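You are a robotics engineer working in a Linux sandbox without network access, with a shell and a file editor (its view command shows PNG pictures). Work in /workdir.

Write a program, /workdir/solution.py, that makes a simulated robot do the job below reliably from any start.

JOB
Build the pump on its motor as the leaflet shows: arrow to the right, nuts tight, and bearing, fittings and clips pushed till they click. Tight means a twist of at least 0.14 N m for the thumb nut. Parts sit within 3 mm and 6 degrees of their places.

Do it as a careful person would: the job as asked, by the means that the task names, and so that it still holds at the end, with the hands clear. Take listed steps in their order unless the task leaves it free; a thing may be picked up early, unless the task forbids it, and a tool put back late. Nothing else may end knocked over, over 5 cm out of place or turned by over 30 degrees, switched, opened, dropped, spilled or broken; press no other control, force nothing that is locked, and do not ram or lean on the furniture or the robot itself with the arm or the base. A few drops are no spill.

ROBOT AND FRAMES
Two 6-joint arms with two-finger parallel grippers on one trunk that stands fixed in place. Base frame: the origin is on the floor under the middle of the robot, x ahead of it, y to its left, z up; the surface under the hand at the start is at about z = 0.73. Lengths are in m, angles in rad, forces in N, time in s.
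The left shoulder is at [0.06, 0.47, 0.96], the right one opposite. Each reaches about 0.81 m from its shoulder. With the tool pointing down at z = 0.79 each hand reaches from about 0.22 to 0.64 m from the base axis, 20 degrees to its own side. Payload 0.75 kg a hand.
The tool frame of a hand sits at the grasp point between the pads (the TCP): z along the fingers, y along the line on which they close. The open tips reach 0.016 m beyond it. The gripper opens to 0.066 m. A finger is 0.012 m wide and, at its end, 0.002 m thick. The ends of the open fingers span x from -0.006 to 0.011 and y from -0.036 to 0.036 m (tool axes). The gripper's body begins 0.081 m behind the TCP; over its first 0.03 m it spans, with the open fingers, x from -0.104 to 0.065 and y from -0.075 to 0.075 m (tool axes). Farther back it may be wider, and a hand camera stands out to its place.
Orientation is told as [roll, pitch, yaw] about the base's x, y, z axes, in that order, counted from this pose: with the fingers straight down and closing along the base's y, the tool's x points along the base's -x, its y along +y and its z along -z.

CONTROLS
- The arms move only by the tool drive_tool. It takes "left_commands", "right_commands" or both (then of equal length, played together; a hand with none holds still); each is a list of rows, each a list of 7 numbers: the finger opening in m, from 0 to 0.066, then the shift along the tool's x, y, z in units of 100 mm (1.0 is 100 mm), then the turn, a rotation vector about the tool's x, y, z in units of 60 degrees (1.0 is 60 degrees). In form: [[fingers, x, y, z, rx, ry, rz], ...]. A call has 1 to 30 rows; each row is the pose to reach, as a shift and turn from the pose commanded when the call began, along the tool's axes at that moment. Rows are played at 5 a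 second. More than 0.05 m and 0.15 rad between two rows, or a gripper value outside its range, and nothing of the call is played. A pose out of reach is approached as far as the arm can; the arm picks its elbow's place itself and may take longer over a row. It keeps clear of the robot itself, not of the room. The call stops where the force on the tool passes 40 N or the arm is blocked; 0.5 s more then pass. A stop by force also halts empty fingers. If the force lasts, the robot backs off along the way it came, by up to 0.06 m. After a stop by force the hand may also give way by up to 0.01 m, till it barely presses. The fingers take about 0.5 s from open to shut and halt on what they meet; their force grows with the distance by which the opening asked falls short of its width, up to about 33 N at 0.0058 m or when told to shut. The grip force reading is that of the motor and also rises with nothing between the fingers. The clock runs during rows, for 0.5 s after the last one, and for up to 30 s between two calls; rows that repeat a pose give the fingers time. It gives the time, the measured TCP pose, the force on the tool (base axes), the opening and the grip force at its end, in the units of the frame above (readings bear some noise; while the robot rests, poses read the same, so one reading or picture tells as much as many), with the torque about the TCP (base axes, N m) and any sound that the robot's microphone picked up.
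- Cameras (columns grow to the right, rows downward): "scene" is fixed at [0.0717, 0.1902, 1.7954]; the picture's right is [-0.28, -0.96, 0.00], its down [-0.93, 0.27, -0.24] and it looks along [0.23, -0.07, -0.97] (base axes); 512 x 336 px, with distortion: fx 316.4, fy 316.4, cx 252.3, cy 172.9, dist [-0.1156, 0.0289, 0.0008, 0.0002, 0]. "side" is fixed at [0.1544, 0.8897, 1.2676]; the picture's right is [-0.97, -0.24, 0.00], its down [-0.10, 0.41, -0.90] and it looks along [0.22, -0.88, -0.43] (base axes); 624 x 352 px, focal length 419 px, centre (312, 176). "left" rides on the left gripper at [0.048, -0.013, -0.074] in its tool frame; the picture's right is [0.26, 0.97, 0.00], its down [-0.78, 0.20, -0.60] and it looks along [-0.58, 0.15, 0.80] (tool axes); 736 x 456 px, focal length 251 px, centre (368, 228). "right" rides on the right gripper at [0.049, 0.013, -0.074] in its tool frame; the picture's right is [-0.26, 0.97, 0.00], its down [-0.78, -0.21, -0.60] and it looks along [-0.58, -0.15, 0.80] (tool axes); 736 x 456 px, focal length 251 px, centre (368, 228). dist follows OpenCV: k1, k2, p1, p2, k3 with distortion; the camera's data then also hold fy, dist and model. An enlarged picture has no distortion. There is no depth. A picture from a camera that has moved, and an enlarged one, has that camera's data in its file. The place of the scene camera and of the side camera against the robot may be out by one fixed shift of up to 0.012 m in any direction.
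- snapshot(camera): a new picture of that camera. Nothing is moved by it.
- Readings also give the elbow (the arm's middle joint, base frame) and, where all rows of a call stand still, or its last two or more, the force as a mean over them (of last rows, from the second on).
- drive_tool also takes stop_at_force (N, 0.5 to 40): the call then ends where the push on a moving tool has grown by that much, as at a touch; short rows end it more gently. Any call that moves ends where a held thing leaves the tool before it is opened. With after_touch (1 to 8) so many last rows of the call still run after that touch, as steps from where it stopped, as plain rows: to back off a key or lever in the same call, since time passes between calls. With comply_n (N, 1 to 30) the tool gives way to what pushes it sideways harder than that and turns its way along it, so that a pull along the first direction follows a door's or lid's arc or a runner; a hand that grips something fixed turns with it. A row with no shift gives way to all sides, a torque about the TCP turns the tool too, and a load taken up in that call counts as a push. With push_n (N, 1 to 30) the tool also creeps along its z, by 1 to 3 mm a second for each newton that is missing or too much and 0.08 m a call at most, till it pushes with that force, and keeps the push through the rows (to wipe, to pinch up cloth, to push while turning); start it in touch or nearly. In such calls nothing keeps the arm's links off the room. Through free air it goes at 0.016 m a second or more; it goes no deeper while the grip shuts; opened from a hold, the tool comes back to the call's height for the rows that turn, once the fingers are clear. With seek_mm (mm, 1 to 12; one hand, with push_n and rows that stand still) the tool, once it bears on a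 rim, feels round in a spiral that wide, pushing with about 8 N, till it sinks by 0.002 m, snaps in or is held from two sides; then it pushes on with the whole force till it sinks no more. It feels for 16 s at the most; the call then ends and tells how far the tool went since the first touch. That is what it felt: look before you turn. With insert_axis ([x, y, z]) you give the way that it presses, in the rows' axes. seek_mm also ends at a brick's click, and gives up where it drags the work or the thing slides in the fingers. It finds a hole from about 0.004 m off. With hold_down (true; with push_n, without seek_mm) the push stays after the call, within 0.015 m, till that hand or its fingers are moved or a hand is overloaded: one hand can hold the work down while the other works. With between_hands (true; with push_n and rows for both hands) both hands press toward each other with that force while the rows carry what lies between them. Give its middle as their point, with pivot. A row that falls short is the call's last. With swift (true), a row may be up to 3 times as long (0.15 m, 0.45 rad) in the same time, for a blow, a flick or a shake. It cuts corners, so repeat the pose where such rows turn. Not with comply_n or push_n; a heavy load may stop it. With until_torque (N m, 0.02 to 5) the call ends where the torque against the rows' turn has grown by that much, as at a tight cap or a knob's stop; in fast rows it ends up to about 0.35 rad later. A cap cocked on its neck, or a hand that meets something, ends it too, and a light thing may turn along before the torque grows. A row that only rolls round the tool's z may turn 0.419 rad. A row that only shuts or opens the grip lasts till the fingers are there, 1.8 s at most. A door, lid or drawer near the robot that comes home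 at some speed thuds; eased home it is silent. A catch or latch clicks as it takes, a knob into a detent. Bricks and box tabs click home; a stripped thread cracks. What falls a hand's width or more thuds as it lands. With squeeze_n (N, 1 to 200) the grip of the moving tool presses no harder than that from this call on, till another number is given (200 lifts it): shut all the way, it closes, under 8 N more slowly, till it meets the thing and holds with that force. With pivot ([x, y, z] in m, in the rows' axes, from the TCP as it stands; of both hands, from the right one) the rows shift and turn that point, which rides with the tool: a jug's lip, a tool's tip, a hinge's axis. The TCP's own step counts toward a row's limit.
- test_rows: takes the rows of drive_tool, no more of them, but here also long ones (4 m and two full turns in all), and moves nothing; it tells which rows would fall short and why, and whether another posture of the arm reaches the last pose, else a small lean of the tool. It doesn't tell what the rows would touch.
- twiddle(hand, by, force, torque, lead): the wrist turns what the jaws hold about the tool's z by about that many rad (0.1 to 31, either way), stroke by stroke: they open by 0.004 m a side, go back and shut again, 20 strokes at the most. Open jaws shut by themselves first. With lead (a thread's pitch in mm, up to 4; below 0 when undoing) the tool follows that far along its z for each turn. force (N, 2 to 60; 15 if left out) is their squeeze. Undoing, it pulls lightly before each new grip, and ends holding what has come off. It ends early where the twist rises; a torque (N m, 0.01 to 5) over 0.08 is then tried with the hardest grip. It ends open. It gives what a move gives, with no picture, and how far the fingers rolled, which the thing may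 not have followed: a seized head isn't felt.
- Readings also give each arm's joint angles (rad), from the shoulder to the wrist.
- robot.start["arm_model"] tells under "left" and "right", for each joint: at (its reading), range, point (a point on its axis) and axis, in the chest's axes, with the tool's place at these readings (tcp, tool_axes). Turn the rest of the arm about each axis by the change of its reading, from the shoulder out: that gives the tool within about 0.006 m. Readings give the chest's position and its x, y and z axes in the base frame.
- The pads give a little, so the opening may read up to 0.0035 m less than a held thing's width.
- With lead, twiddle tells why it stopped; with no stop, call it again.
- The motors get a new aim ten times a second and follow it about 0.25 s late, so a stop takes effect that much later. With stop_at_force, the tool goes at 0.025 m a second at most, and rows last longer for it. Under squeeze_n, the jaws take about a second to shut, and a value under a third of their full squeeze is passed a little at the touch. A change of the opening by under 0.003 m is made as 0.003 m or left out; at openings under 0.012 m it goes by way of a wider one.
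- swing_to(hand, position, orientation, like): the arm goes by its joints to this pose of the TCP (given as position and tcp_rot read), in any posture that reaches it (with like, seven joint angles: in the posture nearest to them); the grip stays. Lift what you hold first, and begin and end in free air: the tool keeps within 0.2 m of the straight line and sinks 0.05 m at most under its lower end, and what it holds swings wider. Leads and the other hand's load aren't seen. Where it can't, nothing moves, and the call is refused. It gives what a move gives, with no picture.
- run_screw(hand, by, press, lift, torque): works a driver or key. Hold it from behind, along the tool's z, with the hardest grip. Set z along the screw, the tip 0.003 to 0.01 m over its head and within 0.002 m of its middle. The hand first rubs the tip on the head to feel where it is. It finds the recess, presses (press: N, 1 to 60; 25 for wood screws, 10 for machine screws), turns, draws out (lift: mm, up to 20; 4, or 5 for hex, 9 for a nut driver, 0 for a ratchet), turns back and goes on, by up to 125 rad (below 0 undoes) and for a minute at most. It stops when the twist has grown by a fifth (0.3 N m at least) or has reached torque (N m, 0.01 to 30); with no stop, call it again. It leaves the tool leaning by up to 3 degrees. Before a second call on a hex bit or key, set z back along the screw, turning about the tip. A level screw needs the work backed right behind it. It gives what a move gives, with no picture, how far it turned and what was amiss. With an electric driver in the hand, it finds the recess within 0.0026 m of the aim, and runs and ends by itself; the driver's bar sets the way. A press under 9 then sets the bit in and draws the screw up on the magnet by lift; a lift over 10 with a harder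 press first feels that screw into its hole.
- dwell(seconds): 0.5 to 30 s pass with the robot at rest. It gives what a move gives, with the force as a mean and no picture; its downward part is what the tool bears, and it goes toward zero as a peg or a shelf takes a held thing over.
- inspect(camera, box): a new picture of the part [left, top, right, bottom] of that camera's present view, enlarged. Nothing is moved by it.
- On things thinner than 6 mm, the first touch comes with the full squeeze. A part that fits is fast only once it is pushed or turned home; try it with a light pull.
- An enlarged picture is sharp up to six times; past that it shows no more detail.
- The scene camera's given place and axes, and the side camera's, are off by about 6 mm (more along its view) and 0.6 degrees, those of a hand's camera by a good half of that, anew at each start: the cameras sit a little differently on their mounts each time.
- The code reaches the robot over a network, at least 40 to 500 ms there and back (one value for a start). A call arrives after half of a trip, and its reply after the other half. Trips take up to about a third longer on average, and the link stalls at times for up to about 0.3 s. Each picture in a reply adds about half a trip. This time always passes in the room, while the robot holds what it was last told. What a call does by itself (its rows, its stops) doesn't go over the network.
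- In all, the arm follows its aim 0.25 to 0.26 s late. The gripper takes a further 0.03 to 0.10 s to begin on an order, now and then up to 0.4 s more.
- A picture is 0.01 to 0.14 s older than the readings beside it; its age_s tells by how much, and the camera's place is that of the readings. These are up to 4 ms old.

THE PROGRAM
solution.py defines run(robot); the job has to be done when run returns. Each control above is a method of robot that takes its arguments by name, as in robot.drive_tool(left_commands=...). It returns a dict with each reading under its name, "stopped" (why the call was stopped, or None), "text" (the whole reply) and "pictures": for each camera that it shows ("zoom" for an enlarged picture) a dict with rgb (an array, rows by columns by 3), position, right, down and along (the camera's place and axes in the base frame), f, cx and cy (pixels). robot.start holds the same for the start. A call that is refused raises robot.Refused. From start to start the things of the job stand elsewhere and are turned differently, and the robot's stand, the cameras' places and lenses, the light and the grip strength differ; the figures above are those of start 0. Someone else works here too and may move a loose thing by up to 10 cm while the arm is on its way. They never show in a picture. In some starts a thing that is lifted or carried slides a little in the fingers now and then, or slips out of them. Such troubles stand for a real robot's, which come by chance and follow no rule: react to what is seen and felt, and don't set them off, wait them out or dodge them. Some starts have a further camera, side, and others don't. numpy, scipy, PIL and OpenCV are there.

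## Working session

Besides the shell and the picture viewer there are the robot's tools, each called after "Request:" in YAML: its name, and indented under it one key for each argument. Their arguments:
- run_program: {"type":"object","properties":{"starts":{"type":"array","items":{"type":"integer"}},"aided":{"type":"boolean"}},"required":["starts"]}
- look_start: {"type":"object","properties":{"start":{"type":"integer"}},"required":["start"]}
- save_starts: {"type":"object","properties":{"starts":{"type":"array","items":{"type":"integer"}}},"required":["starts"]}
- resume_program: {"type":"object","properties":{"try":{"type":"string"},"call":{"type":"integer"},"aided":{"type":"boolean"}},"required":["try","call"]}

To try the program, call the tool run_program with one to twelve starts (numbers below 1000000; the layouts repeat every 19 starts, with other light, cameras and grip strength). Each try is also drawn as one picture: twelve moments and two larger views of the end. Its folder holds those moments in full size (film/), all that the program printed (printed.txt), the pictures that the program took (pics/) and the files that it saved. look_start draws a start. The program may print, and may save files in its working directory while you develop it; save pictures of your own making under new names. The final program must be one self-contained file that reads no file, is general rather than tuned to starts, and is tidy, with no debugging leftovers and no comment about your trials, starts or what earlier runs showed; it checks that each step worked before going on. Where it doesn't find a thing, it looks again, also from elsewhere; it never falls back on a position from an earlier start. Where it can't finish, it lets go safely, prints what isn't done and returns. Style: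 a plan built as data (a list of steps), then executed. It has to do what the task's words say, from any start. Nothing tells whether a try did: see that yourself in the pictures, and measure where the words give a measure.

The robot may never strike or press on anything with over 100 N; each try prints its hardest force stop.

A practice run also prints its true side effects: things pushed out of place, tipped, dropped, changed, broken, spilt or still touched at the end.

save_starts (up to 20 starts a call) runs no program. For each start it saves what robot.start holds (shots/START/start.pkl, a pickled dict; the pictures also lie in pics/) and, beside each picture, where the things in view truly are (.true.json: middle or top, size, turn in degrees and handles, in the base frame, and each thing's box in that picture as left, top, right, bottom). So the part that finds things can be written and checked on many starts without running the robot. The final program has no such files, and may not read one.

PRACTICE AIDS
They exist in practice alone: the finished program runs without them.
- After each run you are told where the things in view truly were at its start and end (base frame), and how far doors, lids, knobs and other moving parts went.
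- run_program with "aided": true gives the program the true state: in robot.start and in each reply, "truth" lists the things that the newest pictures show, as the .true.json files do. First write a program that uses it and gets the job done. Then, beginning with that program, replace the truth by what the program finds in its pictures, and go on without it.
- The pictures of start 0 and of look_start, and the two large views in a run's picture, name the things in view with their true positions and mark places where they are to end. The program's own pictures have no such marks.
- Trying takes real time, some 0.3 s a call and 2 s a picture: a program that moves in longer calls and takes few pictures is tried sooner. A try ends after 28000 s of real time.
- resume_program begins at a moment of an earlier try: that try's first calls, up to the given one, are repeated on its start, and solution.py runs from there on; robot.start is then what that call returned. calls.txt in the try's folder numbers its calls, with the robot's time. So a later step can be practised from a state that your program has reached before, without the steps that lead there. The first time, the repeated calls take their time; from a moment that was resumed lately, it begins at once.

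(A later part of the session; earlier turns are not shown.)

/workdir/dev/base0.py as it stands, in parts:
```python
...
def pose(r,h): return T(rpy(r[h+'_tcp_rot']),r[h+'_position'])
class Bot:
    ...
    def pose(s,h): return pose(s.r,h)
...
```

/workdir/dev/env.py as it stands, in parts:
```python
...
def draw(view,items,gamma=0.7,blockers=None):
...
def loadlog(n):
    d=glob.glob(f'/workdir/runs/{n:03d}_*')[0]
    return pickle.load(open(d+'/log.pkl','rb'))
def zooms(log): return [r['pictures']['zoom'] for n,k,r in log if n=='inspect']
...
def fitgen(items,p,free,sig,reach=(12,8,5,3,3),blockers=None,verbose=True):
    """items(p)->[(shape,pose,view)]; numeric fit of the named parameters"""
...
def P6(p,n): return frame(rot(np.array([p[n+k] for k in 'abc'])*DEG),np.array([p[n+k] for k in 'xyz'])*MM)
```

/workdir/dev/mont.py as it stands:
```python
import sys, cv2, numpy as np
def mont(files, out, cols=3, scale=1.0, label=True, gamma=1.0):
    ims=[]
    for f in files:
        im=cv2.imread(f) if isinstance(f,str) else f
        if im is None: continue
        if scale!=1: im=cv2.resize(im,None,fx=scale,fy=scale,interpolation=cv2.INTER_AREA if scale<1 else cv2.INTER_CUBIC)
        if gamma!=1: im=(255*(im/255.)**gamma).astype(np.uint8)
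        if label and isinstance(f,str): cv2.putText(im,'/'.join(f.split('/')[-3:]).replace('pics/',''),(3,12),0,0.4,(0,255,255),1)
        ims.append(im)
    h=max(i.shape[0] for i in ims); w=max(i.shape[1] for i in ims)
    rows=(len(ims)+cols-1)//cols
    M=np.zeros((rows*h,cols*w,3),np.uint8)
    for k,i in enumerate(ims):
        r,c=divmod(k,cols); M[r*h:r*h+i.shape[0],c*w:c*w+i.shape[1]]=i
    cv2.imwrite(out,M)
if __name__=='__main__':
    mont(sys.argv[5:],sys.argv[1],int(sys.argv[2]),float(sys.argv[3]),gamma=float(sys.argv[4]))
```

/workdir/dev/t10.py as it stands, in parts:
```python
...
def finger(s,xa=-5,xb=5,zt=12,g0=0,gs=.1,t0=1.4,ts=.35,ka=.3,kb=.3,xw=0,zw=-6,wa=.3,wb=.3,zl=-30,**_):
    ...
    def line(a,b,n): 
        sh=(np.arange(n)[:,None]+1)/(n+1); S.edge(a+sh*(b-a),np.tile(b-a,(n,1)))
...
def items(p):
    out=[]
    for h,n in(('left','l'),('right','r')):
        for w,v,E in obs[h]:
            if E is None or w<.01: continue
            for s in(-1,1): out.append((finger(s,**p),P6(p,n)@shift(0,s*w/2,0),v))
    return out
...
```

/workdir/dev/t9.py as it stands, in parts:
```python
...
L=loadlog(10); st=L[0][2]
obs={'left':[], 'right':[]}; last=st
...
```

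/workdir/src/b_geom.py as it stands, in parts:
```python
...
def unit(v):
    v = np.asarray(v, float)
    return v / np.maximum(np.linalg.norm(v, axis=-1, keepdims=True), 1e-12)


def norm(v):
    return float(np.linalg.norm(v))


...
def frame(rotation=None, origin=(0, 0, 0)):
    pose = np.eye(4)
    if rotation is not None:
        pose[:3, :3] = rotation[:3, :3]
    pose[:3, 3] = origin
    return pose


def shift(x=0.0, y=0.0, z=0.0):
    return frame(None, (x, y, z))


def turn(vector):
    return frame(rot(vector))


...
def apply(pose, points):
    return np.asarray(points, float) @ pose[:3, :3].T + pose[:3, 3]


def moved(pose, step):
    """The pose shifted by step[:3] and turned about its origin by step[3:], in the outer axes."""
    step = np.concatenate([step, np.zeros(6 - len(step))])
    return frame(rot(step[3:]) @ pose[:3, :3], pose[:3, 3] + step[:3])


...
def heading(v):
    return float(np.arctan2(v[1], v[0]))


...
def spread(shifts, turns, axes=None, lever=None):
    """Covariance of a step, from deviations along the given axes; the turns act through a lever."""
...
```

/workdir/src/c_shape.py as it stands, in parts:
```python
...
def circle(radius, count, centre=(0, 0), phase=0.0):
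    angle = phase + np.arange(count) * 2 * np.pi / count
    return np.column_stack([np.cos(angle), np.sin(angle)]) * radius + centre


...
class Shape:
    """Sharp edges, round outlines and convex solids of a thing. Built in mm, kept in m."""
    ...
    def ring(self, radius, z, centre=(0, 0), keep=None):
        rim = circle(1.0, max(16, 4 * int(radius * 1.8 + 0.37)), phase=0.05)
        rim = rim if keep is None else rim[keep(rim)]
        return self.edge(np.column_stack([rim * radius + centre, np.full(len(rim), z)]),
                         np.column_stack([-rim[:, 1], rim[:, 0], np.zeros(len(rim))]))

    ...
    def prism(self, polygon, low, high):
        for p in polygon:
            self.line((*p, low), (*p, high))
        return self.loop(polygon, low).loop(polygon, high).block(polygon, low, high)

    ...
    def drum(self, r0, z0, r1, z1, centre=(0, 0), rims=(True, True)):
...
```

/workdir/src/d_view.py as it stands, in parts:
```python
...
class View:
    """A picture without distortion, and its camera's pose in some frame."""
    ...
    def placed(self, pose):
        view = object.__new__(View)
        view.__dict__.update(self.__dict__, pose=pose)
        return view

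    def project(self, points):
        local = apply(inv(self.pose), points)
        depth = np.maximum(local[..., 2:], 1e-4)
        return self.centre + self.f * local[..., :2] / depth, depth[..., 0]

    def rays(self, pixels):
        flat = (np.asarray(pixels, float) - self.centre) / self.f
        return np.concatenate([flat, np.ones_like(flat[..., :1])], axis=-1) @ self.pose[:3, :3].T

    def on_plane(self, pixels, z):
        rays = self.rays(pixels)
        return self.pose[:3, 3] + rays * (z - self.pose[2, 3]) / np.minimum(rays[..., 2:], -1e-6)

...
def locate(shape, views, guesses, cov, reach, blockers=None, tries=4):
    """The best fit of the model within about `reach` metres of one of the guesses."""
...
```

View /workdir/dev/m.png

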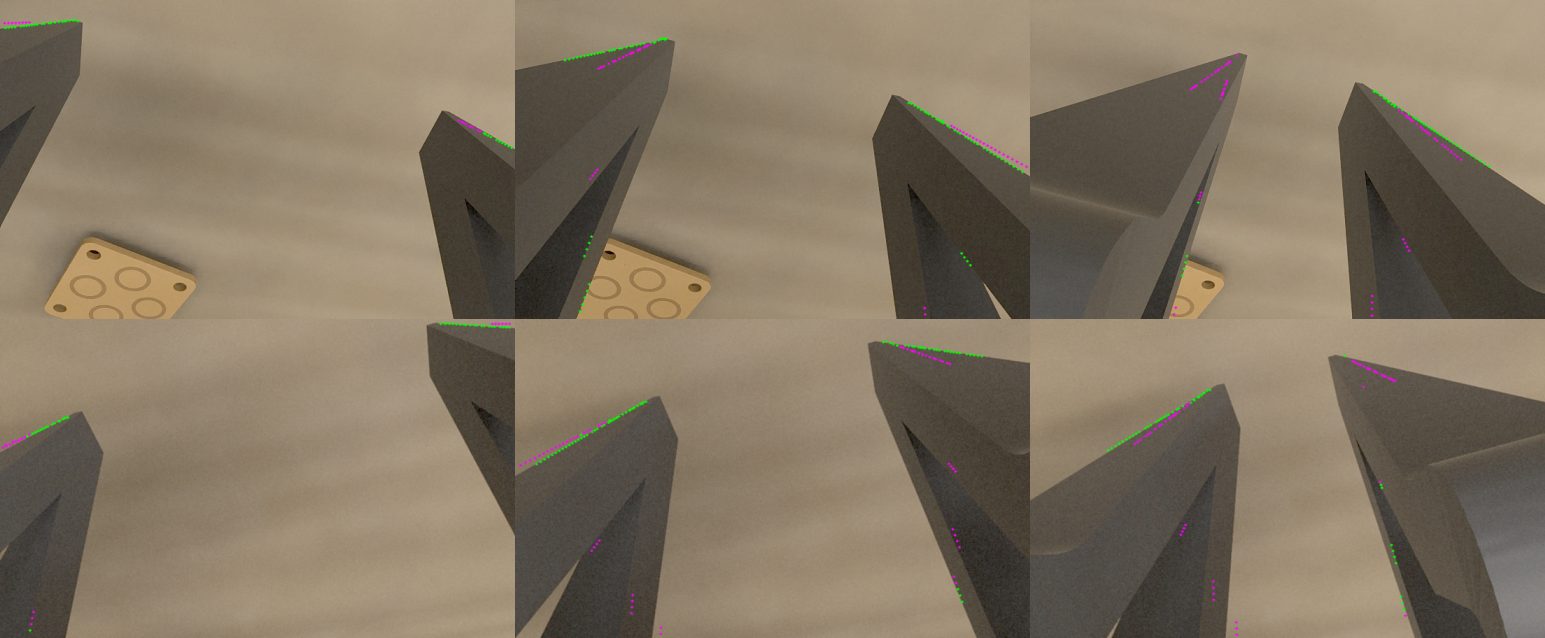

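```bash
cd /workdir/dev; cat > t11.py <<'E'
from t10 import *
from scipy.optimize import least_squares
Zo={h:[o for o in obs[h] if o[2] is not None] for h in obs}
def pt(p,name,s,d=0):
    def P(x,z,outer=0): return np.array([x,s*((p['t0']+p['ts']*(p['zt']-z)) if outer else (p['g0']+p['gs']*(p['zt']-z))),z])*MM
    return {'i+':P(p['xb']+p['kb']*d,p['zt']-d),'o+':P(p['xb']+p['kb']*d,p['zt']-d,1),'i-':P(p['xa']-p['ka']*d,p['zt']-d),'w+':P(p['xw']+p['wb']*d,p['zw']-d),'w-':P(p['xw']-p['wa']*d,p['zw']-d)}[name]
pts=[('left',k,s,n,(np.array(x)-(626*k,0))/.85) for s,n,px in[(-1,'o+',[(88,25),(810,47),(1506,65)]),(-1,'i+',[(100,28),(820,50),(1516,67)]),(-1,'i-',[(97,91),(811,110),(1502,127)]),(-1,'w+',[(43,128),(777,151),(1481,172)]),(1,'i+',[(537,135),(1084,116),(1647,100)]),(1,'i-',[(509,185),(1060,168),(1626,155)]),(1,'w+',[(564,241),(1102,222),(1659,207)])] for k,x in enumerate(px)]
pts+=[('right',0,s,n,(np.array(x)-(1252,776))/.85) for s,n,x in[(-1,'i+',(1351,888)),(-1,'i-',(1377,938)),(-1,'w+',(1326,988)),(1,'i+',(1770,784)),(1,'i-',(1773,844)),(1,'w+',(1825,876))]]
pts+=[('right',2,s,n,(np.array(x)-(1252,1164))/.85) for s,n,x in[(-1,'i+',(1487,1243)),(-1,'i-',(1507,1297)),(-1,'w+',(1477,1341)),(1,'i+',(1614,1210)),(1,'w+',(1648,1307))]]
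lines=[('left',1,s,n,(np.array(x)-(626,0))/.85) for s,n,x in[(-1,'o+',(626,86)),(-1,'i+',(626,228)),(-1,'i-',(700,386)),(-1,'w+',(626,343)),(1,'i-',(1089,386)),(1,'w-',(1141,386)),(1,'w+',(1228,386)),(1,'i+',(1252,280)),(1,'o+',(1252,217))]]
lines+=[('left',2,s,n,(np.array(x)-(1252,0))/.85) for s,n,x in[(-1,'o+',(1252,143)),(-1,'i+',(1410,264)),(-1,'i-',(1416,386)),(1,'i-',(1643,386)),(1,'i+',(1835,335)),(1,'o+',(1877,248))]]
p=dict(xa=-3.5,xb=6.6,zt=11.3,g0=0,gs=.11,t0=1.4,ts=.33,ka=.3,kb=.3,xw=0,zw=-6,wa=.25,wb=.3,**{n+k:0. for n in'lr' for k in'xyzabc'})
K=list(p)
def res(x):
    q=dict(zip(K,x)); r=[]
    def pr(h,k,s,n,d=0):
        w,v,_=Zo[h][k]; return v.project(apply(P6(q,h[0]),pt(q,n,s,d)+s*w/2*Y))[0]
    for h,k,s,n,x in pts: r+=list(pr(h,k,s,n)-x)
    for h,k,s,n,x in lines: a=pr(h,k,s,n); u=unit(pr(h,k,s,n,20)-a); r.append(u[0]*(x-a)[1]-u[1]*(x-a)[0])
    r+=[q[n+k]/2 for n in'lr' for k in'xyz']+[q[n+k]/.3 for n in'lr' for k in'abc']
    return np.array(r)
s=least_squares(res,list(p.values())); p=dict(zip(K,s.x)); print({k:round(float(x),2) for k,x in p.items()},s.fun.round(1))
sig=dict(gs=.05,ts=.1,ka=.1,kb=.1,wa=.1,wb=.1,**{n+k:.3 for n in'lr' for k in'abc'})
p=fitgen(items,p,list(p),sig,reach=(5,3,3))
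pickle.dump(p,open('finger.pkl','wb'))
I=items(p); mont([draw(I[k][2],[I[k][:2],I[k+1][:2]],.5) for k in range(0,12,2)],'m.png',3,.6)
E
python3 t11.py
```

```text
{'xa': -2.68, 'xb': 7.29, 'zt': 13.59, 'g0': 0.06, 'gs': 0.12, 't0': 1.63, 'ts': 0.49, 'ka': 0.42, 'kb': 0.18, 'xw': 0.67, 'zw': -3.71, 'wa': 0.29, 'wb': 0.17, 'lx': -0.86, 'ly': 0.46, 'lz': -2.04, 'la': 0.26, 'lb': -0.08, 'lc': 0.06, 'rx': 0.86, 'ry': 0.19, 'rz': 2.04, 'ra': 0.38, 'rb': 0.01, 'rc': 0.16} [ 1.7  1.4 -2.2  0.   0.4  1.7  1.2  1.1 -0.9 -0.4  1.2  2.4 -0.4  0.9 -1.9  0.2  1.2  0.4  0.7  1.8 -2.4 -0.1  1.9 -1.6 -0.1 -1.7 -0.7 -3.5  2.1  1.  -0.1
 -0.7 -0.9 -2.1  2.   0.5 -0.2 -0.7  0.3 -1.7  2.1  2.1 -0.2 -0.4  0.3 -0.   1.3  0.   0.1 -0.3  1.8  1.3  0.3  0.4 -0.4 -0.6 -0.7 -0.9 -0.1  2.2 -1.2  1.2
 -1.1 -2.8 -2.3  1.2 -3.5 -4.1 -2.6 -0.  -3.6 -0.9  2.9  0.8  2.5  2.2  1.1  2.4 -2.5 -0.4  0.2 -1.   0.4  0.1  1.   0.9 -0.3  0.2  1.3  0.   0.5]
xa=-2.84(0.90), xb=7.21(0.90), zt=13.89(1.00), g0=0.14(0.02), gs=0.10(0.00), t0=2.16(0.05), ts=0.43(0.00), ka=0.35(0.00), kb=0.19(0.00), xw=0.95(0.90), zw=-3.98(1.00), wa=0.35(0.01), wb=0.20(0.00), lx=-0.82(0.89), ly=0.21(0.01), lz=-2.11(1.00), la=-0.24(0.03), lb=-0.59(0.19), lc=-0.09(0.02), rx=0.86(0.89), ry=0.09(0.01), rz=2.14(1.00), ra=0.42(0.03), rb=-0.73(0.19), rc=0.26(0.02) | support [0.66 0.86 0.03 0.34 0.72 0.76 0.7  0.64 0.52 0.51 0.53 0.69]
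```

View /workdir/dev/m.png

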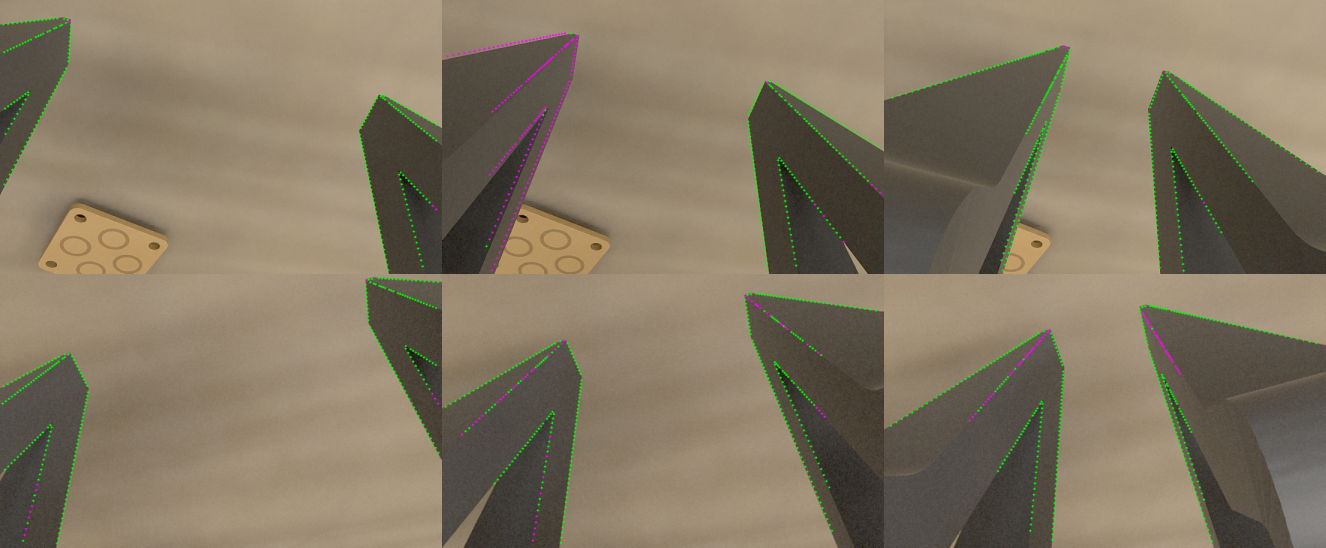

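```bash
cd /workdir/dev; cat > t12.py <<'E'
from t10 import *
p=pickle.load(open('finger.pkl','rb'))
def pair(w,**p): return Shape().add(finger(-1,**p),shift(0,-w/2,0)).add(finger(1,**p),shift(0,w/2,0))
K=np.array([1000]*3+[57.3]*3); out=[]
for s in range(19):
    S=pickle.load(open(f'/workdir/shots/{s}/start.pkl','rb'))
    for h in HANDS:
        v=View(S['pictures'][h]); v=v.placed(inv(B.pose(S,h))@v.pose)
        cov=spread((.002,.002,.004),.4*DEG,axes=v.pose,lever=-v.pose[:3,3])
        f=max((Fit(pair(S[h+'_opening'],**p),[v],shift(*(k*v.pose[:3,2])),np.eye(4),cov,reaches=(8,5,3,3)) for k in(-.004,0,.004)),key=lambda f:f.merit)
        out.append([*(gap(f.pose,np.eye(4))*K),f.support,*v.pose[:3,3]*1000])
out=np.array(out); print(out[0::2].mean(0),out[0::2].std(0)); print(out[1::2].mean(0),out[1::2].std(0),out[:,6].min())
# side views
zs=[];last=st
for n,k,r in L[1:]:
    if n=='inspect' and k['camera']=='right' and k['box']!=[246,150,490,302]: v=View(r['pictures']['zoom']); zs.append(v.placed(inv(B.pose(last,'left'))@v.pose))
    elif 'left_position' in r: last=r
G=pair(.066,**p)
for s in(-1,1):
    for a,b in[((p['xa'],0,p['zt']),(p['xa']-p['ka']*44,0,-30))]: G.line((a[0],s*(33+p['t0']),a[2]),(b[0],s*(33+p['t0']+p['ts']*44),b[2]))
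res=[]
for k in(0,2):
    cov=spread(.012,4*DEG)
    f=locate(G,[zs[k+1],zs[k]],[turn(r) for r in np.vstack([np.zeros(3),np.eye(3)*.07,-np.eye(3)*.07])],cov,.06,tries=10); print(f.support,gap(f.pose,np.eye(4))*K)
    res+=[z.placed(inv(f.pose)@z.pose) for z in zs[k:k+2]]
pickle.dump([(v.rgb,v.f,v.centre,v.pose) for v in res],open('side.pkl','wb'))
mont([draw(v,[(G,np.eye(4))],.5) for v in res],'m.png',2,1)
E
python3 t12.py
```

```text
[ -0.4055   0.054    2.2804   0.0236  -0.0969  -0.0699   0.5728  48.1844 -12.7546 -73.287 ] [2.4615 1.0976 4.5618 0.1311 0.1376 0.2598 0.208  1.0226 1.0041 0.2015]
[  1.2089   0.344    0.4672   0.064   -0.0805  -0.0985   0.6534  48.427   12.8917 -74.6665] [2.2753 1.533  4.078  0.1815 0.1474 0.2417 0.1683 0.3947 0.4274 0.1501] 0.26662392026484766
0.5709717503506557 [ 1.4928 13.8244 14.8157 -0.391   0.2254 -0.5187]
0.8950047200054795 [ 1.5241  0.4721  1.5843 -1.7656  4.6459  0.5483]
```

View /workdir/dev/m.png

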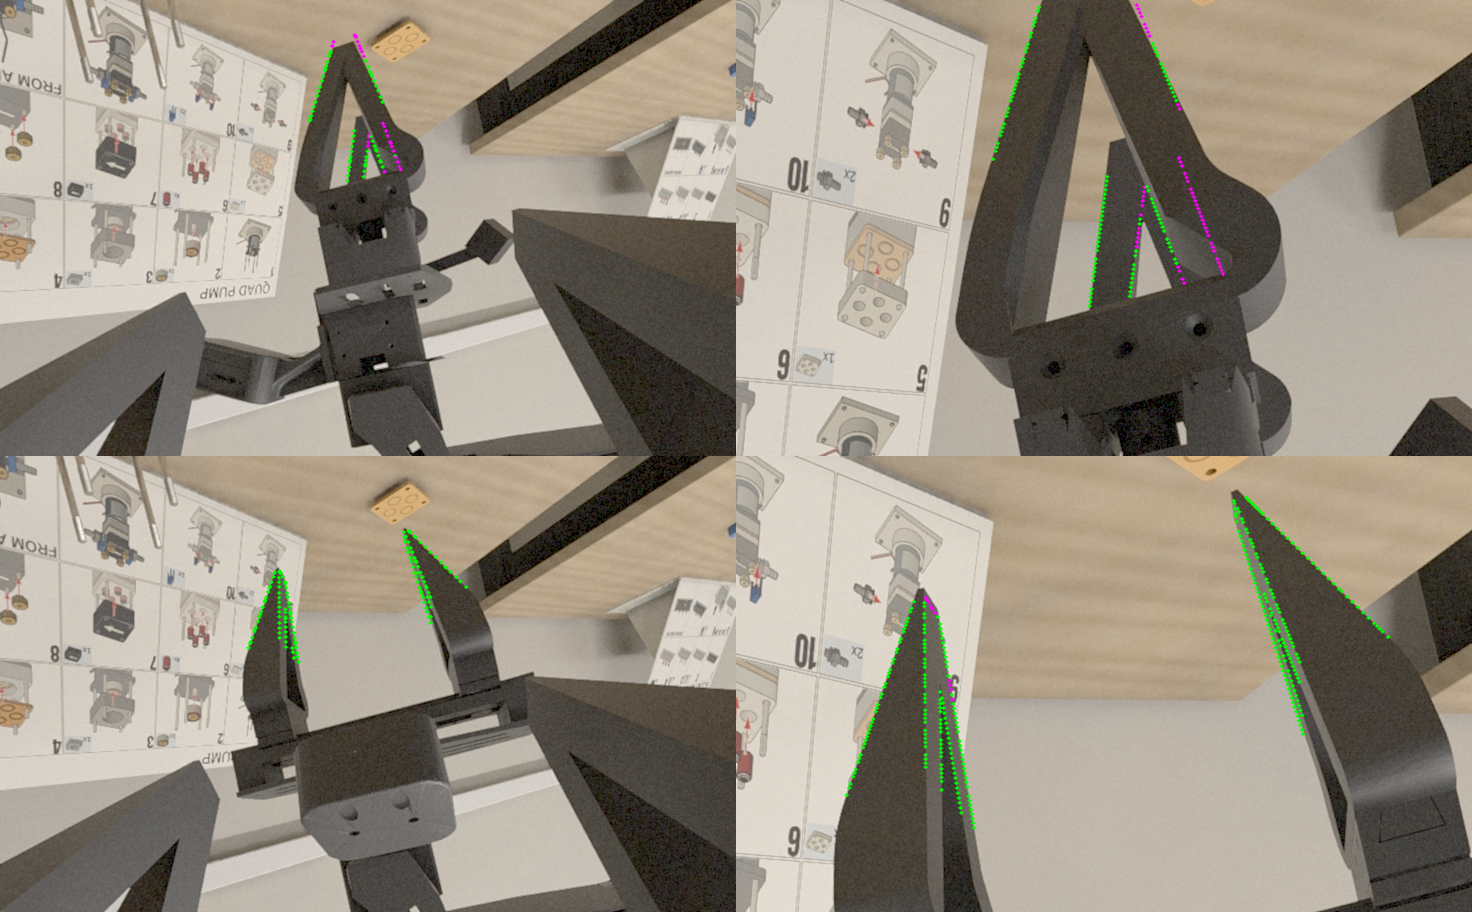

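```bash
cd /workdir/dev; cat > t13.py <<'E'
from env import *
from scipy.optimize import least_squares
np.set_printoptions(precision=1)
V=[]
for rgb,f,c,P in pickle.load(open('side.pkl','rb')):
    v=object.__new__(View); v.__dict__.update(rgb=rgb,f=f,centre=c,pose=P,size=np.array([736,456]),cache={}); V.append(v)
s=np.sign(V[0].pose[1,3]); print(V[0].pose[:3,3]*1000,V[2].pose[:3,3]*1000)
pts=[(0,(333,47),(-2.6,s*35,16)),(0,(352,42),(7.4,s*35,16)),(1,(1110-736,142),(-2.6,-s*33,16)),(1,(1128-736,139),(7.4,-s*33,16)),(1,(1145-736,188),(1.1,-s*35,-1.9))]
def res(x): return np.concatenate([V[k].placed(moved(V[k].pose,x*(1e-3,1e-3,1e-3,.01,.01,.01))).project(np.array(p)*MM)[0]-px for k,px,p in pts]+[x[3:]*.5])
r=least_squares(res,np.zeros(6)); print(r.x,r.fun)
for k in(0,1): V[k]=V[k].placed(moved(V[k].pose,r.x*(1e-3,1e-3,1e-3,.01,.01,.01)))
for k in(2,3): V[k]=V[k].placed(moved(V[k].pose,[.0002,0,.0021]))
def bp(k,px,n,d):
    v=V[k]; ray=v.rays(np.array(px)-(736*(k%2),456*(k//2))); o=v.pose[:3,3]; n=np.array(n); return (o+ray*(d*MM-n@o)/(n@ray))*1000
print('outer face')
for px in[(1040,0),(990,170),(957,315),(975,350),(1012,358),(1135,0),(1212,160),(1250,180),(1280,222),(1270,262),(1237,292)]:
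    a=bp(1,px,(0,s,.43),35.1+.43*16); b=bp(1,px,(0,s,0),56); print(px,a if abs(a[1])<56 else b)
print('carriage',[bp(0,px,(0,s,0),56) for px in[(318,195),(400,180),(318,250),(412,235)]])
print('rail',[bp(0,px,(0,s,0),70) for px in[(315,290),(420,270),(452,282),(320,320)]])
print('body',[bp(0,px,(0,s,0),25) for px in[(320,330),(425,315),(335,390),(440,360),(350,430)]])
print('cam',[bp(0,px,(0,1,0),-13) for px in[(466,235),(492,218),(514,235),(492,263),(425,268)]])
print('housing',[bp(0,px,(0,s,0),22) for px in[(200,342),(275,352),(277,400),(200,385)]])
print('from behind: rail',[bp(2,px,(1,0,0),-16) for px in[(235,752),(532,675),(240,796),(535,730)]],'housing',[bp(2,px,(1,0,0),-90) for px in[(297,760),(440,720),(310,850),(455,820)]])
print('finger back',[bp(3,px,(1,0,0),-22) for px in[(1390,637),(1430,690),(1455,780),(1345,800),(845,800),(835,870)]])
E
python3 t13.py
```

```text
[  24.2 -275.3 -129.2] [-252.   -18.4 -135.6]
[ -43.6  -34.6 -100.1   20.2   17.    -5.3] [ 2.5  2.9 -1.5  1.5 -3.   1.5 10.  -8.3 -7.4  4.7 10.1  8.5 -2.6]
outer face
(1040, 0) [ -9.6 -38.1   9. ]
(990, 170) [-33.7 -56.  -42.6]
(957, 315) [-51.1 -56.  -73.3]
(975, 350) [-49.7 -56.  -82.9]
(1012, 358) [-42.4 -56.  -88. ]
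(1135, 0) [ 11.1 -45.2  -7.4]
(1212, 160) [ 13.3 -56.  -61.3]
(1250, 180) [ 19.4 -56.  -69.3]
(1280, 222) [ 22.1 -56.  -81.3]
(1270, 262) [ 17.1 -56.  -89.2]
(1237, 292) [  8.4 -56.  -92.9]
carriage [array([-40., -56., -84.]), array([  4.8, -56. , -93.6]), array([ -49.4,  -56. , -114.6]), array([   0.7,  -56. , -125.5])]
rail [array([ -55.6,  -70. , -140.7]), array([  -2.6,  -70. , -149.9]), array([   9.8,  -70. , -161.2]), array([ -57.7,  -70. , -156.5])]
body [array([ -66.7,  -25. , -148.7]), array([  -5.6,  -25. , -161.5]), array([ -68.9,  -25. , -185.8]), array([  -6.2,  -25. , -189.1]), array([ -67.5,  -25. , -210.5])]
cam [array([  34.3,  -13. , -120.2]), array([  52.2,  -13. , -115.8]), array([  60.3,  -13. , -130.6]), array([  42.5,  -13. , -142.3]), array([   4.6,  -13. , -130.9])]
housing [array([-142.3,  -22. , -128.8]), array([ -97.8,  -22. , -151.3]), array([-104.8,  -22. , -179.7]), array([-149.4,  -22. , -155. ])]
from behind: rail [array([-16. ,  71.7, -73.7]), array([-16. , -73.7, -74. ]), array([-16. ,  73.9, -95.6]), array([-16. , -69.4, -98.7])] housing [array([ -90. ,   22.9, -100.4]), array([-90. , -25.8, -99.2]), array([ -90. ,   25.1, -130.6]), array([ -90. ,  -23.3, -131.5])]
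finger back [array([-22. , -53.7, -29.2]), array([-22. , -58.4, -40.6]), array([-22. , -59. , -57.7]), array([-22. , -39.3, -55.9]), array([-22. ,  53.1, -29.9]), array([-22. ,  58.1, -42.6])]
```

```bash
cd /workdir/dev; python3 - <<'E'
s=open('t13.py').read()
s=s.replace(",(1,(1145-736,188),(1.1,-s*35,-1.9))]",",(1,(1040-736,0),None)][:4]").replace("+[x[3:]*.5])","+[x[3:]*[.3,3,.5],x[:3]*.1])")
open('t13.py','w').write(s)
E
python3 t13.py
```

```text
[  24.2 -275.3 -129.2] [-252.   -18.4 -135.6]
[ -8.6 -13.8 -51.8  13.5  -0.1  -5.3] [ 0.2  1.  -0.9  1.4 -8.9  2.2  9.2 -3.2  4.1 -0.2 -2.6 -0.9 -1.4 -5.2]
outer face
(1040, 0) [ -6.5 -38.9   7.1]
(990, 170) [-20.2 -56.  -38.4]
(957, 315) [-31.  -56.  -66.4]
(975, 350) [-28.5 -56.  -74.2]
(1012, 358) [-21.4 -56.  -77.4]
(1135, 0) [ 13.5 -42.2  -0.6]
(1212, 160) [ 23.1 -56.  -46.8]
(1250, 180) [ 29.6 -56.  -52.5]
(1280, 222) [ 33.8 -56.  -62.1]
(1270, 262) [ 30.6 -56.  -69.4]
(1237, 292) [ 23.5 -56.  -73.9]
carriage [array([-19.9, -56. , -73.7]), array([ 20.5, -56. , -75. ]), array([ -23.9,  -56. , -101. ]), array([  21.7,  -56. , -102.8])]
rail [array([ -25.7,  -70. , -123.8]), array([  22.2,  -70. , -123.8]), array([  34.9,  -70. , -131.7]), array([ -25.4,  -70. , -137.8])]
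body [array([ -34.6,  -25. , -134.4]), array([  22.2,  -25. , -136.3]), array([ -31.3,  -25. , -167.8]), array([  25.9,  -25. , -161.1]), array([ -26.5,  -25. , -190. ])]
cam [array([ 51.8, -13. , -94.3]), array([ 67.1, -13. , -87.7]), array([ 76.9, -13. , -99.5]), array([  62.7,  -13. , -112.5]), array([  26.8,  -13. , -108.3])]
housing [array([-104.8,  -22. , -128.6]), array([ -62.1,  -22. , -141.6]), array([ -64.7,  -22. , -168.1]), array([-107.9,  -22. , -152.8])]
from behind: rail [array([-16. ,  71.7, -73.7]), array([-16. , -73.7, -74. ]), array([-16. ,  73.9, -95.6]), array([-16. , -69.4, -98.7])] housing [array([ -90. ,   22.9, -100.4]), array([-90. , -25.8, -99.2]), array([ -90. ,   25.1, -130.6]), array([ -90. ,  -23.3, -131.5])]
finger back [array([-22. , -53.7, -29.2]), array([-22. , -58.4, -40.6]), array([-22. , -59. , -57.7]), array([-22. , -39.3, -55.9]), array([-22. ,  53.1, -29.9]), array([-22. ,  58.1, -42.6])]
```

```bash
cd /workdir/dev; sed -i 's/\[:4\]/[:3]/; s/x\[3:\]\*\[.3,3,.5\]/x[3:]*[1,5,5]/' t13.py; python3 t13.py | head -19
```

```text
[  24.2 -275.3 -129.2] [-252.   -18.4 -135.6]
[ 0.2 19.   9.9  2.2  0.  -0.2] [-3.2  1.7 -0.3  0.3  1.8 -1.1  2.2  0.  -1.2  0.   1.9  1. ]
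outer face
(1040, 0) [ -4.2 -37.7   9.9]
(990, 170) [-15.3 -52.  -23.3]
(957, 315) [-24.1 -56.  -46.7]
(975, 350) [-22.1 -56.  -53. ]
(1012, 358) [-16.3 -56.  -55.6]
(1135, 0) [ 12.2 -40.3   3.9]
(1212, 160) [ 20.7 -55.9 -32.5]
(1250, 180) [ 25.9 -56.  -37. ]
(1280, 222) [ 29.4 -56.  -44.5]
(1270, 262) [ 26.9 -56.  -50.2]
(1237, 292) [ 21.1 -56.  -53.6]
carriage [array([-14.9, -56. , -52.7]), array([ 18.6, -56. , -54.3]), array([-18.8, -56. , -74.5]), array([ 19.6, -56. , -76.5])]
rail [array([-19.6, -70. , -92.3]), array([ 20.6, -70. , -92.6]), array([ 31.2, -70. , -99.2]), array([ -19.7,  -70. , -103.9])]
body [array([ -31.1,  -25. , -104.8]), array([  18.5,  -25. , -106.8]), array([ -28.9,  -25. , -134. ]), array([  21.7,  -25. , -128.1]), array([ -25. ,  -25. , -153.8])]
cam [array([ 43.2, -13. , -72.6]), array([ 56.1, -13. , -67.3]), array([ 64.4, -13. , -77.1]), array([ 52.7, -13. , -87.9]), array([ 22., -13., -84.])]
housing [array([-93.9, -22. , -99.6]), array([ -56. ,  -22. , -111.2]), array([ -59.2,  -22. , -134.6]), array([ -98. ,  -22. , -120.9])]
```

```bash
cd /workdir/dev; python3 - <<'E'
from env import *
Zs=[View(z) for z in zooms(loadlog(4))]
ims=[cv2.resize((255*(Zs[k].rgb[a:a+300,b:b+400,::-1]/255.)**.6).astype(np.uint8),None,fx=2,fy=2,interpolation=cv2.INTER_CUBIC) for k,a,b in((1,90,150),(2,100,180),(10,60,160),(11,70,170))]
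mont(ims,'m.png',2,1)
T=json.load(open('/workdir/shots/0/pics/000_scene.true.json')) if os.path.exists('/workdir/shots/0/pics/000_scene.true.json') else None
print(os.listdir('/workdir/shots/0'),os.listdir('/workdir/shots/0/pics'))
for t in (T if isinstance(T,list) else T['things']): print(t)
E
```

```text
['start.pkl', 'pics'] ['000_scene.png', '000_left.json', '000_left.png', '000_side.true.json', '000_scene.json', '000_scene.true.json', '000_right.true.json', '000_right.png', '000_left.true.json', '000_side.json', '000_right.json', '000_side.png']
{'name': 'bearing housing', 'centre': [0.259, 0.318, 0.741], 'size': [0.058, 0.058, 0.022], 'yaw': -129.0, 'tilt': 0, 'foot_top_z': [0.73, 0.752], 'box': [189, 199, 212, 220]}
{'name': 'pump diaphragm', 'centre': [0.614, 0.382, 0.735], 'size': [0.058, 0.058, 0.011], 'yaw': 68.0, 'tilt': 0, 'foot_top_z': [0.73, 0.741], 'box': [151, 111, 169, 128]}
{'name': 'valve plate', 'centre': [0.376, 0.145, 0.736], 'size': [0.058, 0.058, 0.012], 'yaw': -18.0, 'tilt': 0, 'foot_top_z': [0.73, 0.742], 'box': [232, 154, 250, 171]}
{'name': 'valve cartridge', 'centre': [0.248, 0.166, 0.739], 'size': [0.012, 0.012, 0.018], 'yaw': -177.0, 'tilt': 0, 'foot_top_z': [0.73, 0.748]}
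{'name': 'valve cartridge', 'centre': [0.295, 0.192, 0.739], 'size': [0.012, 0.012, 0.018], 'yaw': 119.0, 'tilt': 0, 'foot_top_z': [0.73, 0.748]}
{'name': 'valve cartridge', 'centre': [0.541, 0.153, 0.739], 'size': [0.012, 0.012, 0.018], 'yaw': 93.0, 'tilt': 0, 'foot_top_z': [0.73, 0.748]}
{'name': 'valve cartridge', 'centre': [0.386, -0.007, 0.736], 'size': [0.012, 0.012, 0.018], 'yaw': -105.0, 'tilt': 90, 'foot_top_z': [0.729, 0.743]}
{'name': 'pump cover', 'centre': [0.27, -0.081, 0.745], 'size': [0.058, 0.058, 0.03], 'yaw': -123.0, 'tilt': 0, 'foot_top_z': [0.73, 0.76], 'box': [303, 161, 325, 183]}
{'name': 'drive bearing', 'centre': [0.349, -0.015, 0.737], 'size': [0.029, 0.029, 0.014], 'yaw': 174.0, 'tilt': 0, 'foot_top_z': [0.73, 0.744], 'box': [284, 152, 293, 161]}
{'name': 'thumb nut', 'centre': [0.363, -0.102, 0.737], 'size': [0.02, 0.02, 0.014], 'yaw': 104.0, 'tilt': 0, 'foot_top_z': [0.73, 0.744], 'box': [307, 143, 314, 149]}
{'name': 'thumb nut', 'centre': [0.344, -0.186, 0.737], 'size': [0.02, 0.02, 0.014], 'yaw': 27.0, 'tilt': 0, 'foot_top_z': [0.73, 0.744], 'box': [332, 141, 338, 147]}
{'name': 'thumb nut', 'centre': [0.477, -0.168, 0.737], 'size': [0.02, 0.02, 0.014], 'yaw': -171.0, 'tilt': 0, 'foot_top_z': [0.73, 0.744]}
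{'name': 'thumb nut', 'centre': [0.41, -0.11, 0.737], 'size': [0.02, 0.02, 0.014], 'yaw': 145.0, 'tilt': 0, 'foot_top_z': [0.73, 0.744], 'box': [305, 130, 311, 136]}
{'name': 'port fitting', 'centre': [0.505, 0.257, 0.742], 'size': [0.024, 0.028, 0.054], 'yaw': 76.0, 'tilt': 90, 'foot_top_z': [0.73, 0.754], 'box': [193, 133, 208, 141]}
{'name': 'port clip', 'centre': [0.561, -0.21, 0.737], 'size': [0.013, 0.028, 0.034], 'yaw': 168.0, 'tilt': 90, 'foot_top_z': [0.73, 0.743], 'box': [316, 84, 325, 95]}
{'name': 'port fitting', 'centre': [0.311, -0.244, 0.742], 'size': [0.024, 0.028, 0.054], 'yaw': 54.0, 'tilt': 90, 'foot_top_z': [0.73, 0.754], 'box': [346, 143, 361, 152]}
```

View /workdir/dev/m.png

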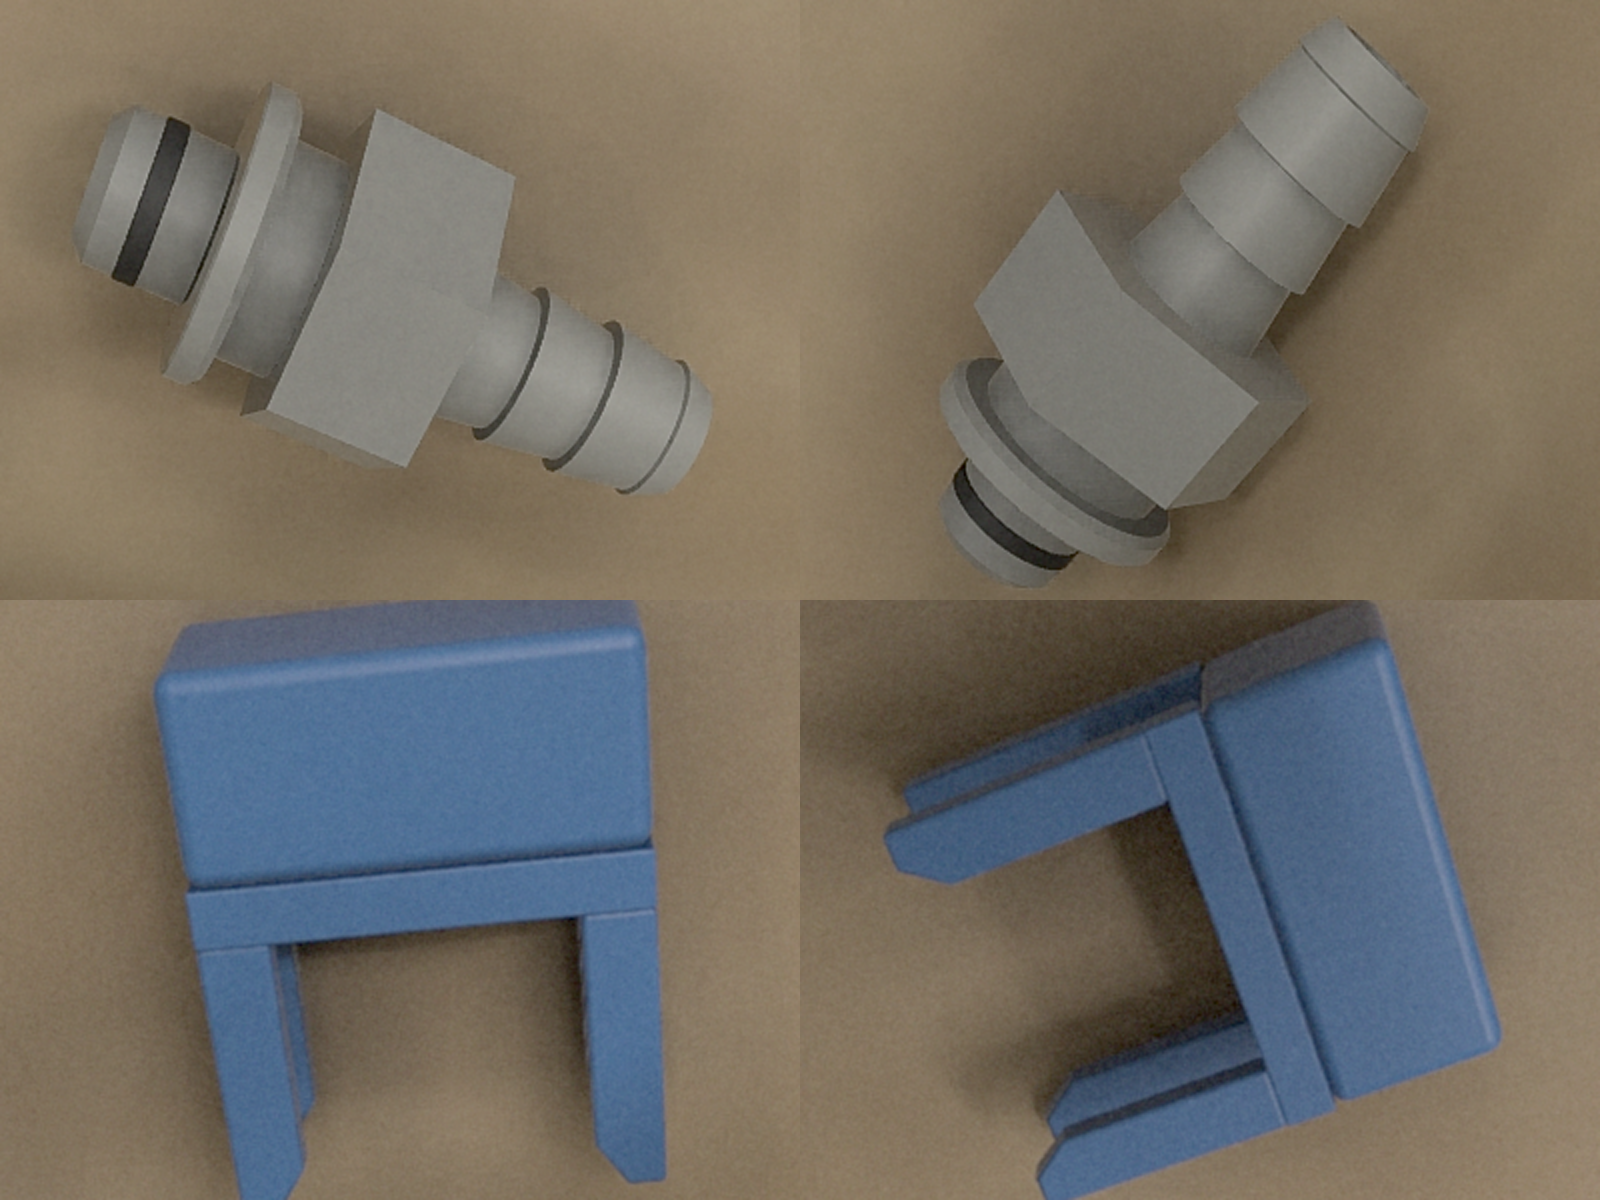

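```bash
cd /workdir/dev; cat > t14.py <<'E'
from env import *
from scipy.optimize import least_squares
Zs=[View(z) for z in zooms(loadlog(4))]
def pnp(v,guess,pairs,build,p,free):
    def res(x):
        P=moved(guess,x[:6]*[MM,MM,MM,DEG,DEG,DEG]); q={**p,**dict(zip(free,x[6:]))}
        return np.concatenate([v.project(apply(P,np.array(f(q))*MM))[0]-px for f,px in pairs]+[x[:3]*.01,x[3:6]*(.2,.2,.01),(x[6:]-[p[k] for k in free])*.5])
    r=least_squares(res,np.r_[np.zeros(6),[p[k] for k in free]]); print('pnp',r.x.round(1),np.abs(r.fun[:2*len(pairs)]).max().round(1))
    return moved(guess,r.x[:6]*[MM,MM,MM,DEG,DEG,DEG]),dict(zip(free,r.x[6:]))
def fitting(rs=6.4,rt=5,zc=1.8,o0=4,o1=5.6,f0=10,f1=12.5,rf=11.5,rn=8.5,h0=18.5,h1=30.5,b0=5.6,b1=6.6,t0=37,t1=44,t2=51,rb=5.3,**_):
    s=Shape().drum(rt,0,rs,zc).drum(rs,zc,rs,f0,rims=(False,True)).ring(rs+.05,o0).ring(rs+.05,o1).drum(rf,f0,rf,f1).drum(rn,f1,rn,h0)
    s.prism(circle(12/np.cos(np.pi/6),6,phase=np.pi/6),h0,h1).drum(b0,h1,b0,t0)
    return s.drum(b1,t0,b0,t1).drum(b1,t1,b0,t2).drum(b1-.4,t2,rb,54)
p=dict(rs=6.4,rt=5,zc=1.8,o0=4,o1=5.6,f0=10,f1=12.5,rf=11.5,rn=8.5,h0=18.5,h1=30.5,b0=5.6,b1=6.6,t0=37,t1=44,t2=51,rb=5.3)
def lying(c,yaw,L=27):
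    z=np.array([np.cos(yaw),np.sin(yaw),0]); R=np.column_stack([Z,np.cross(z,Z),z]); return frame(R,np.array(c)-z*L*MM)
def px(m,off,a,b): return (np.array(m)-off)/2+(b,a)-.25
H=lambda k,z:(lambda q:(*circle(12/np.cos(np.pi/6),6,phase=np.pi/6)[k],q[z]))
ps=[]
for k,off,a,b,ends,pairs in((1,(0,0),90,150,((100,185),(690,440)),[(1,'h0',(378,109)),(1,'h1',(515,177)),(5,'h0',(268,409)),(5,'h1',(405,467)),(4,'h0',(240,414)),(0,'h0',(338,250)),(0,'h1',(488,315))]),
                            (2,(800,0),100,180,((1000,560),(1385,60)),[(1,'h1',(1060,190)),(1,'h0',(973,305)),(5,'h1',(1258,402)),(5,'h0',(1166,509)),(4,'h1',(1308,403)),(0,'h1',(1125,292)),(0,'h0',(1032,402))])):
    v=Zs[k]; e=[v.on_plane(px(x,off,a,b),.742) for x in ends]; g=lying((e[0]+e[1])/2,heading(e[1]-e[0]))
    best=None
    for m in(lambda i:i,lambda i:5-i):
        pr=[(H(m(i),z),px(x,off,a,b)) for i,z,x in pairs]+[(lambda q:(0,0,0),px(ends[0],off,a,b))][:0]
        P,q=pnp(v,g,pr,fitting,p,['h1']); d=norm(gap(P,g)[3:])
        if best is None or d<best[0]: best=(d,P)
    ps.append(best[1])
for i,n in enumerate('uv'): p.update({n+k:0. for k in'xyzabc'})
items=lambda p:[(fitting(**p),P@P6(p,n),Zs[k]) for P,n,k in zip(ps,'uv',(1,2))]
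mont([draw(v,[(s,P)],.6)[80:400,130:600] for s,P,v in items(p)],'m2.png',2,1.5)
p=fitgen(items,p,list(p),1.,reach=(12,8,8,5,5,3,3))
mont([cv2.imread('m2.png')]+[np.hstack([cv2.resize(draw(v,[(s,P)],.6)[80:400,130:600],None,fx=1.5,fy=1.5) for s,P,v in items(p)])],'m.png',1,1)
E
python3 t14.py
```

```text
pnp [ -4.3  -1.4   8.6  20.2 130.9  18.1  31. ] 7.5
pnp [-2.9 -1.4  6.2 -2.7  0.7 -1.8 30.5] 1.0
pnp [ -6.8   7.7  23.8  24.2 144.8 -43.7  31.1] 6.0
pnp [-2.9  1.6  6.1 -3.7  0.8 -3.  30.4] 1.5
rs=6.29(0.03), rt=3.43(0.17), zc=1.45(0.04), o0=3.92(0.04), o1=5.79(0.04), f0=10.04(0.03), f1=13.07(0.04), rf=11.16(0.04), rn=8.98(0.03), h0=17.91(0.03), h1=30.00(0.03), b0=6.20(0.03), b1=6.66(0.03), t0=36.97(0.03), t1=43.96(0.03), t2=50.97(0.03), rb=4.88(0.06), ux=0.69(0.10), uy=-0.19(0.04), uz=0.36(0.03), ua=-0.08(0.05), ub=-0.08(0.09), uc=-0.68(0.17), vx=0.58(0.11), vy=0.11(0.04), vz=0.86(0.03), va=0.78(0.06), vb=1.00(0.12), vc=-0.42(0.19) | support [0.7  0.67]
```

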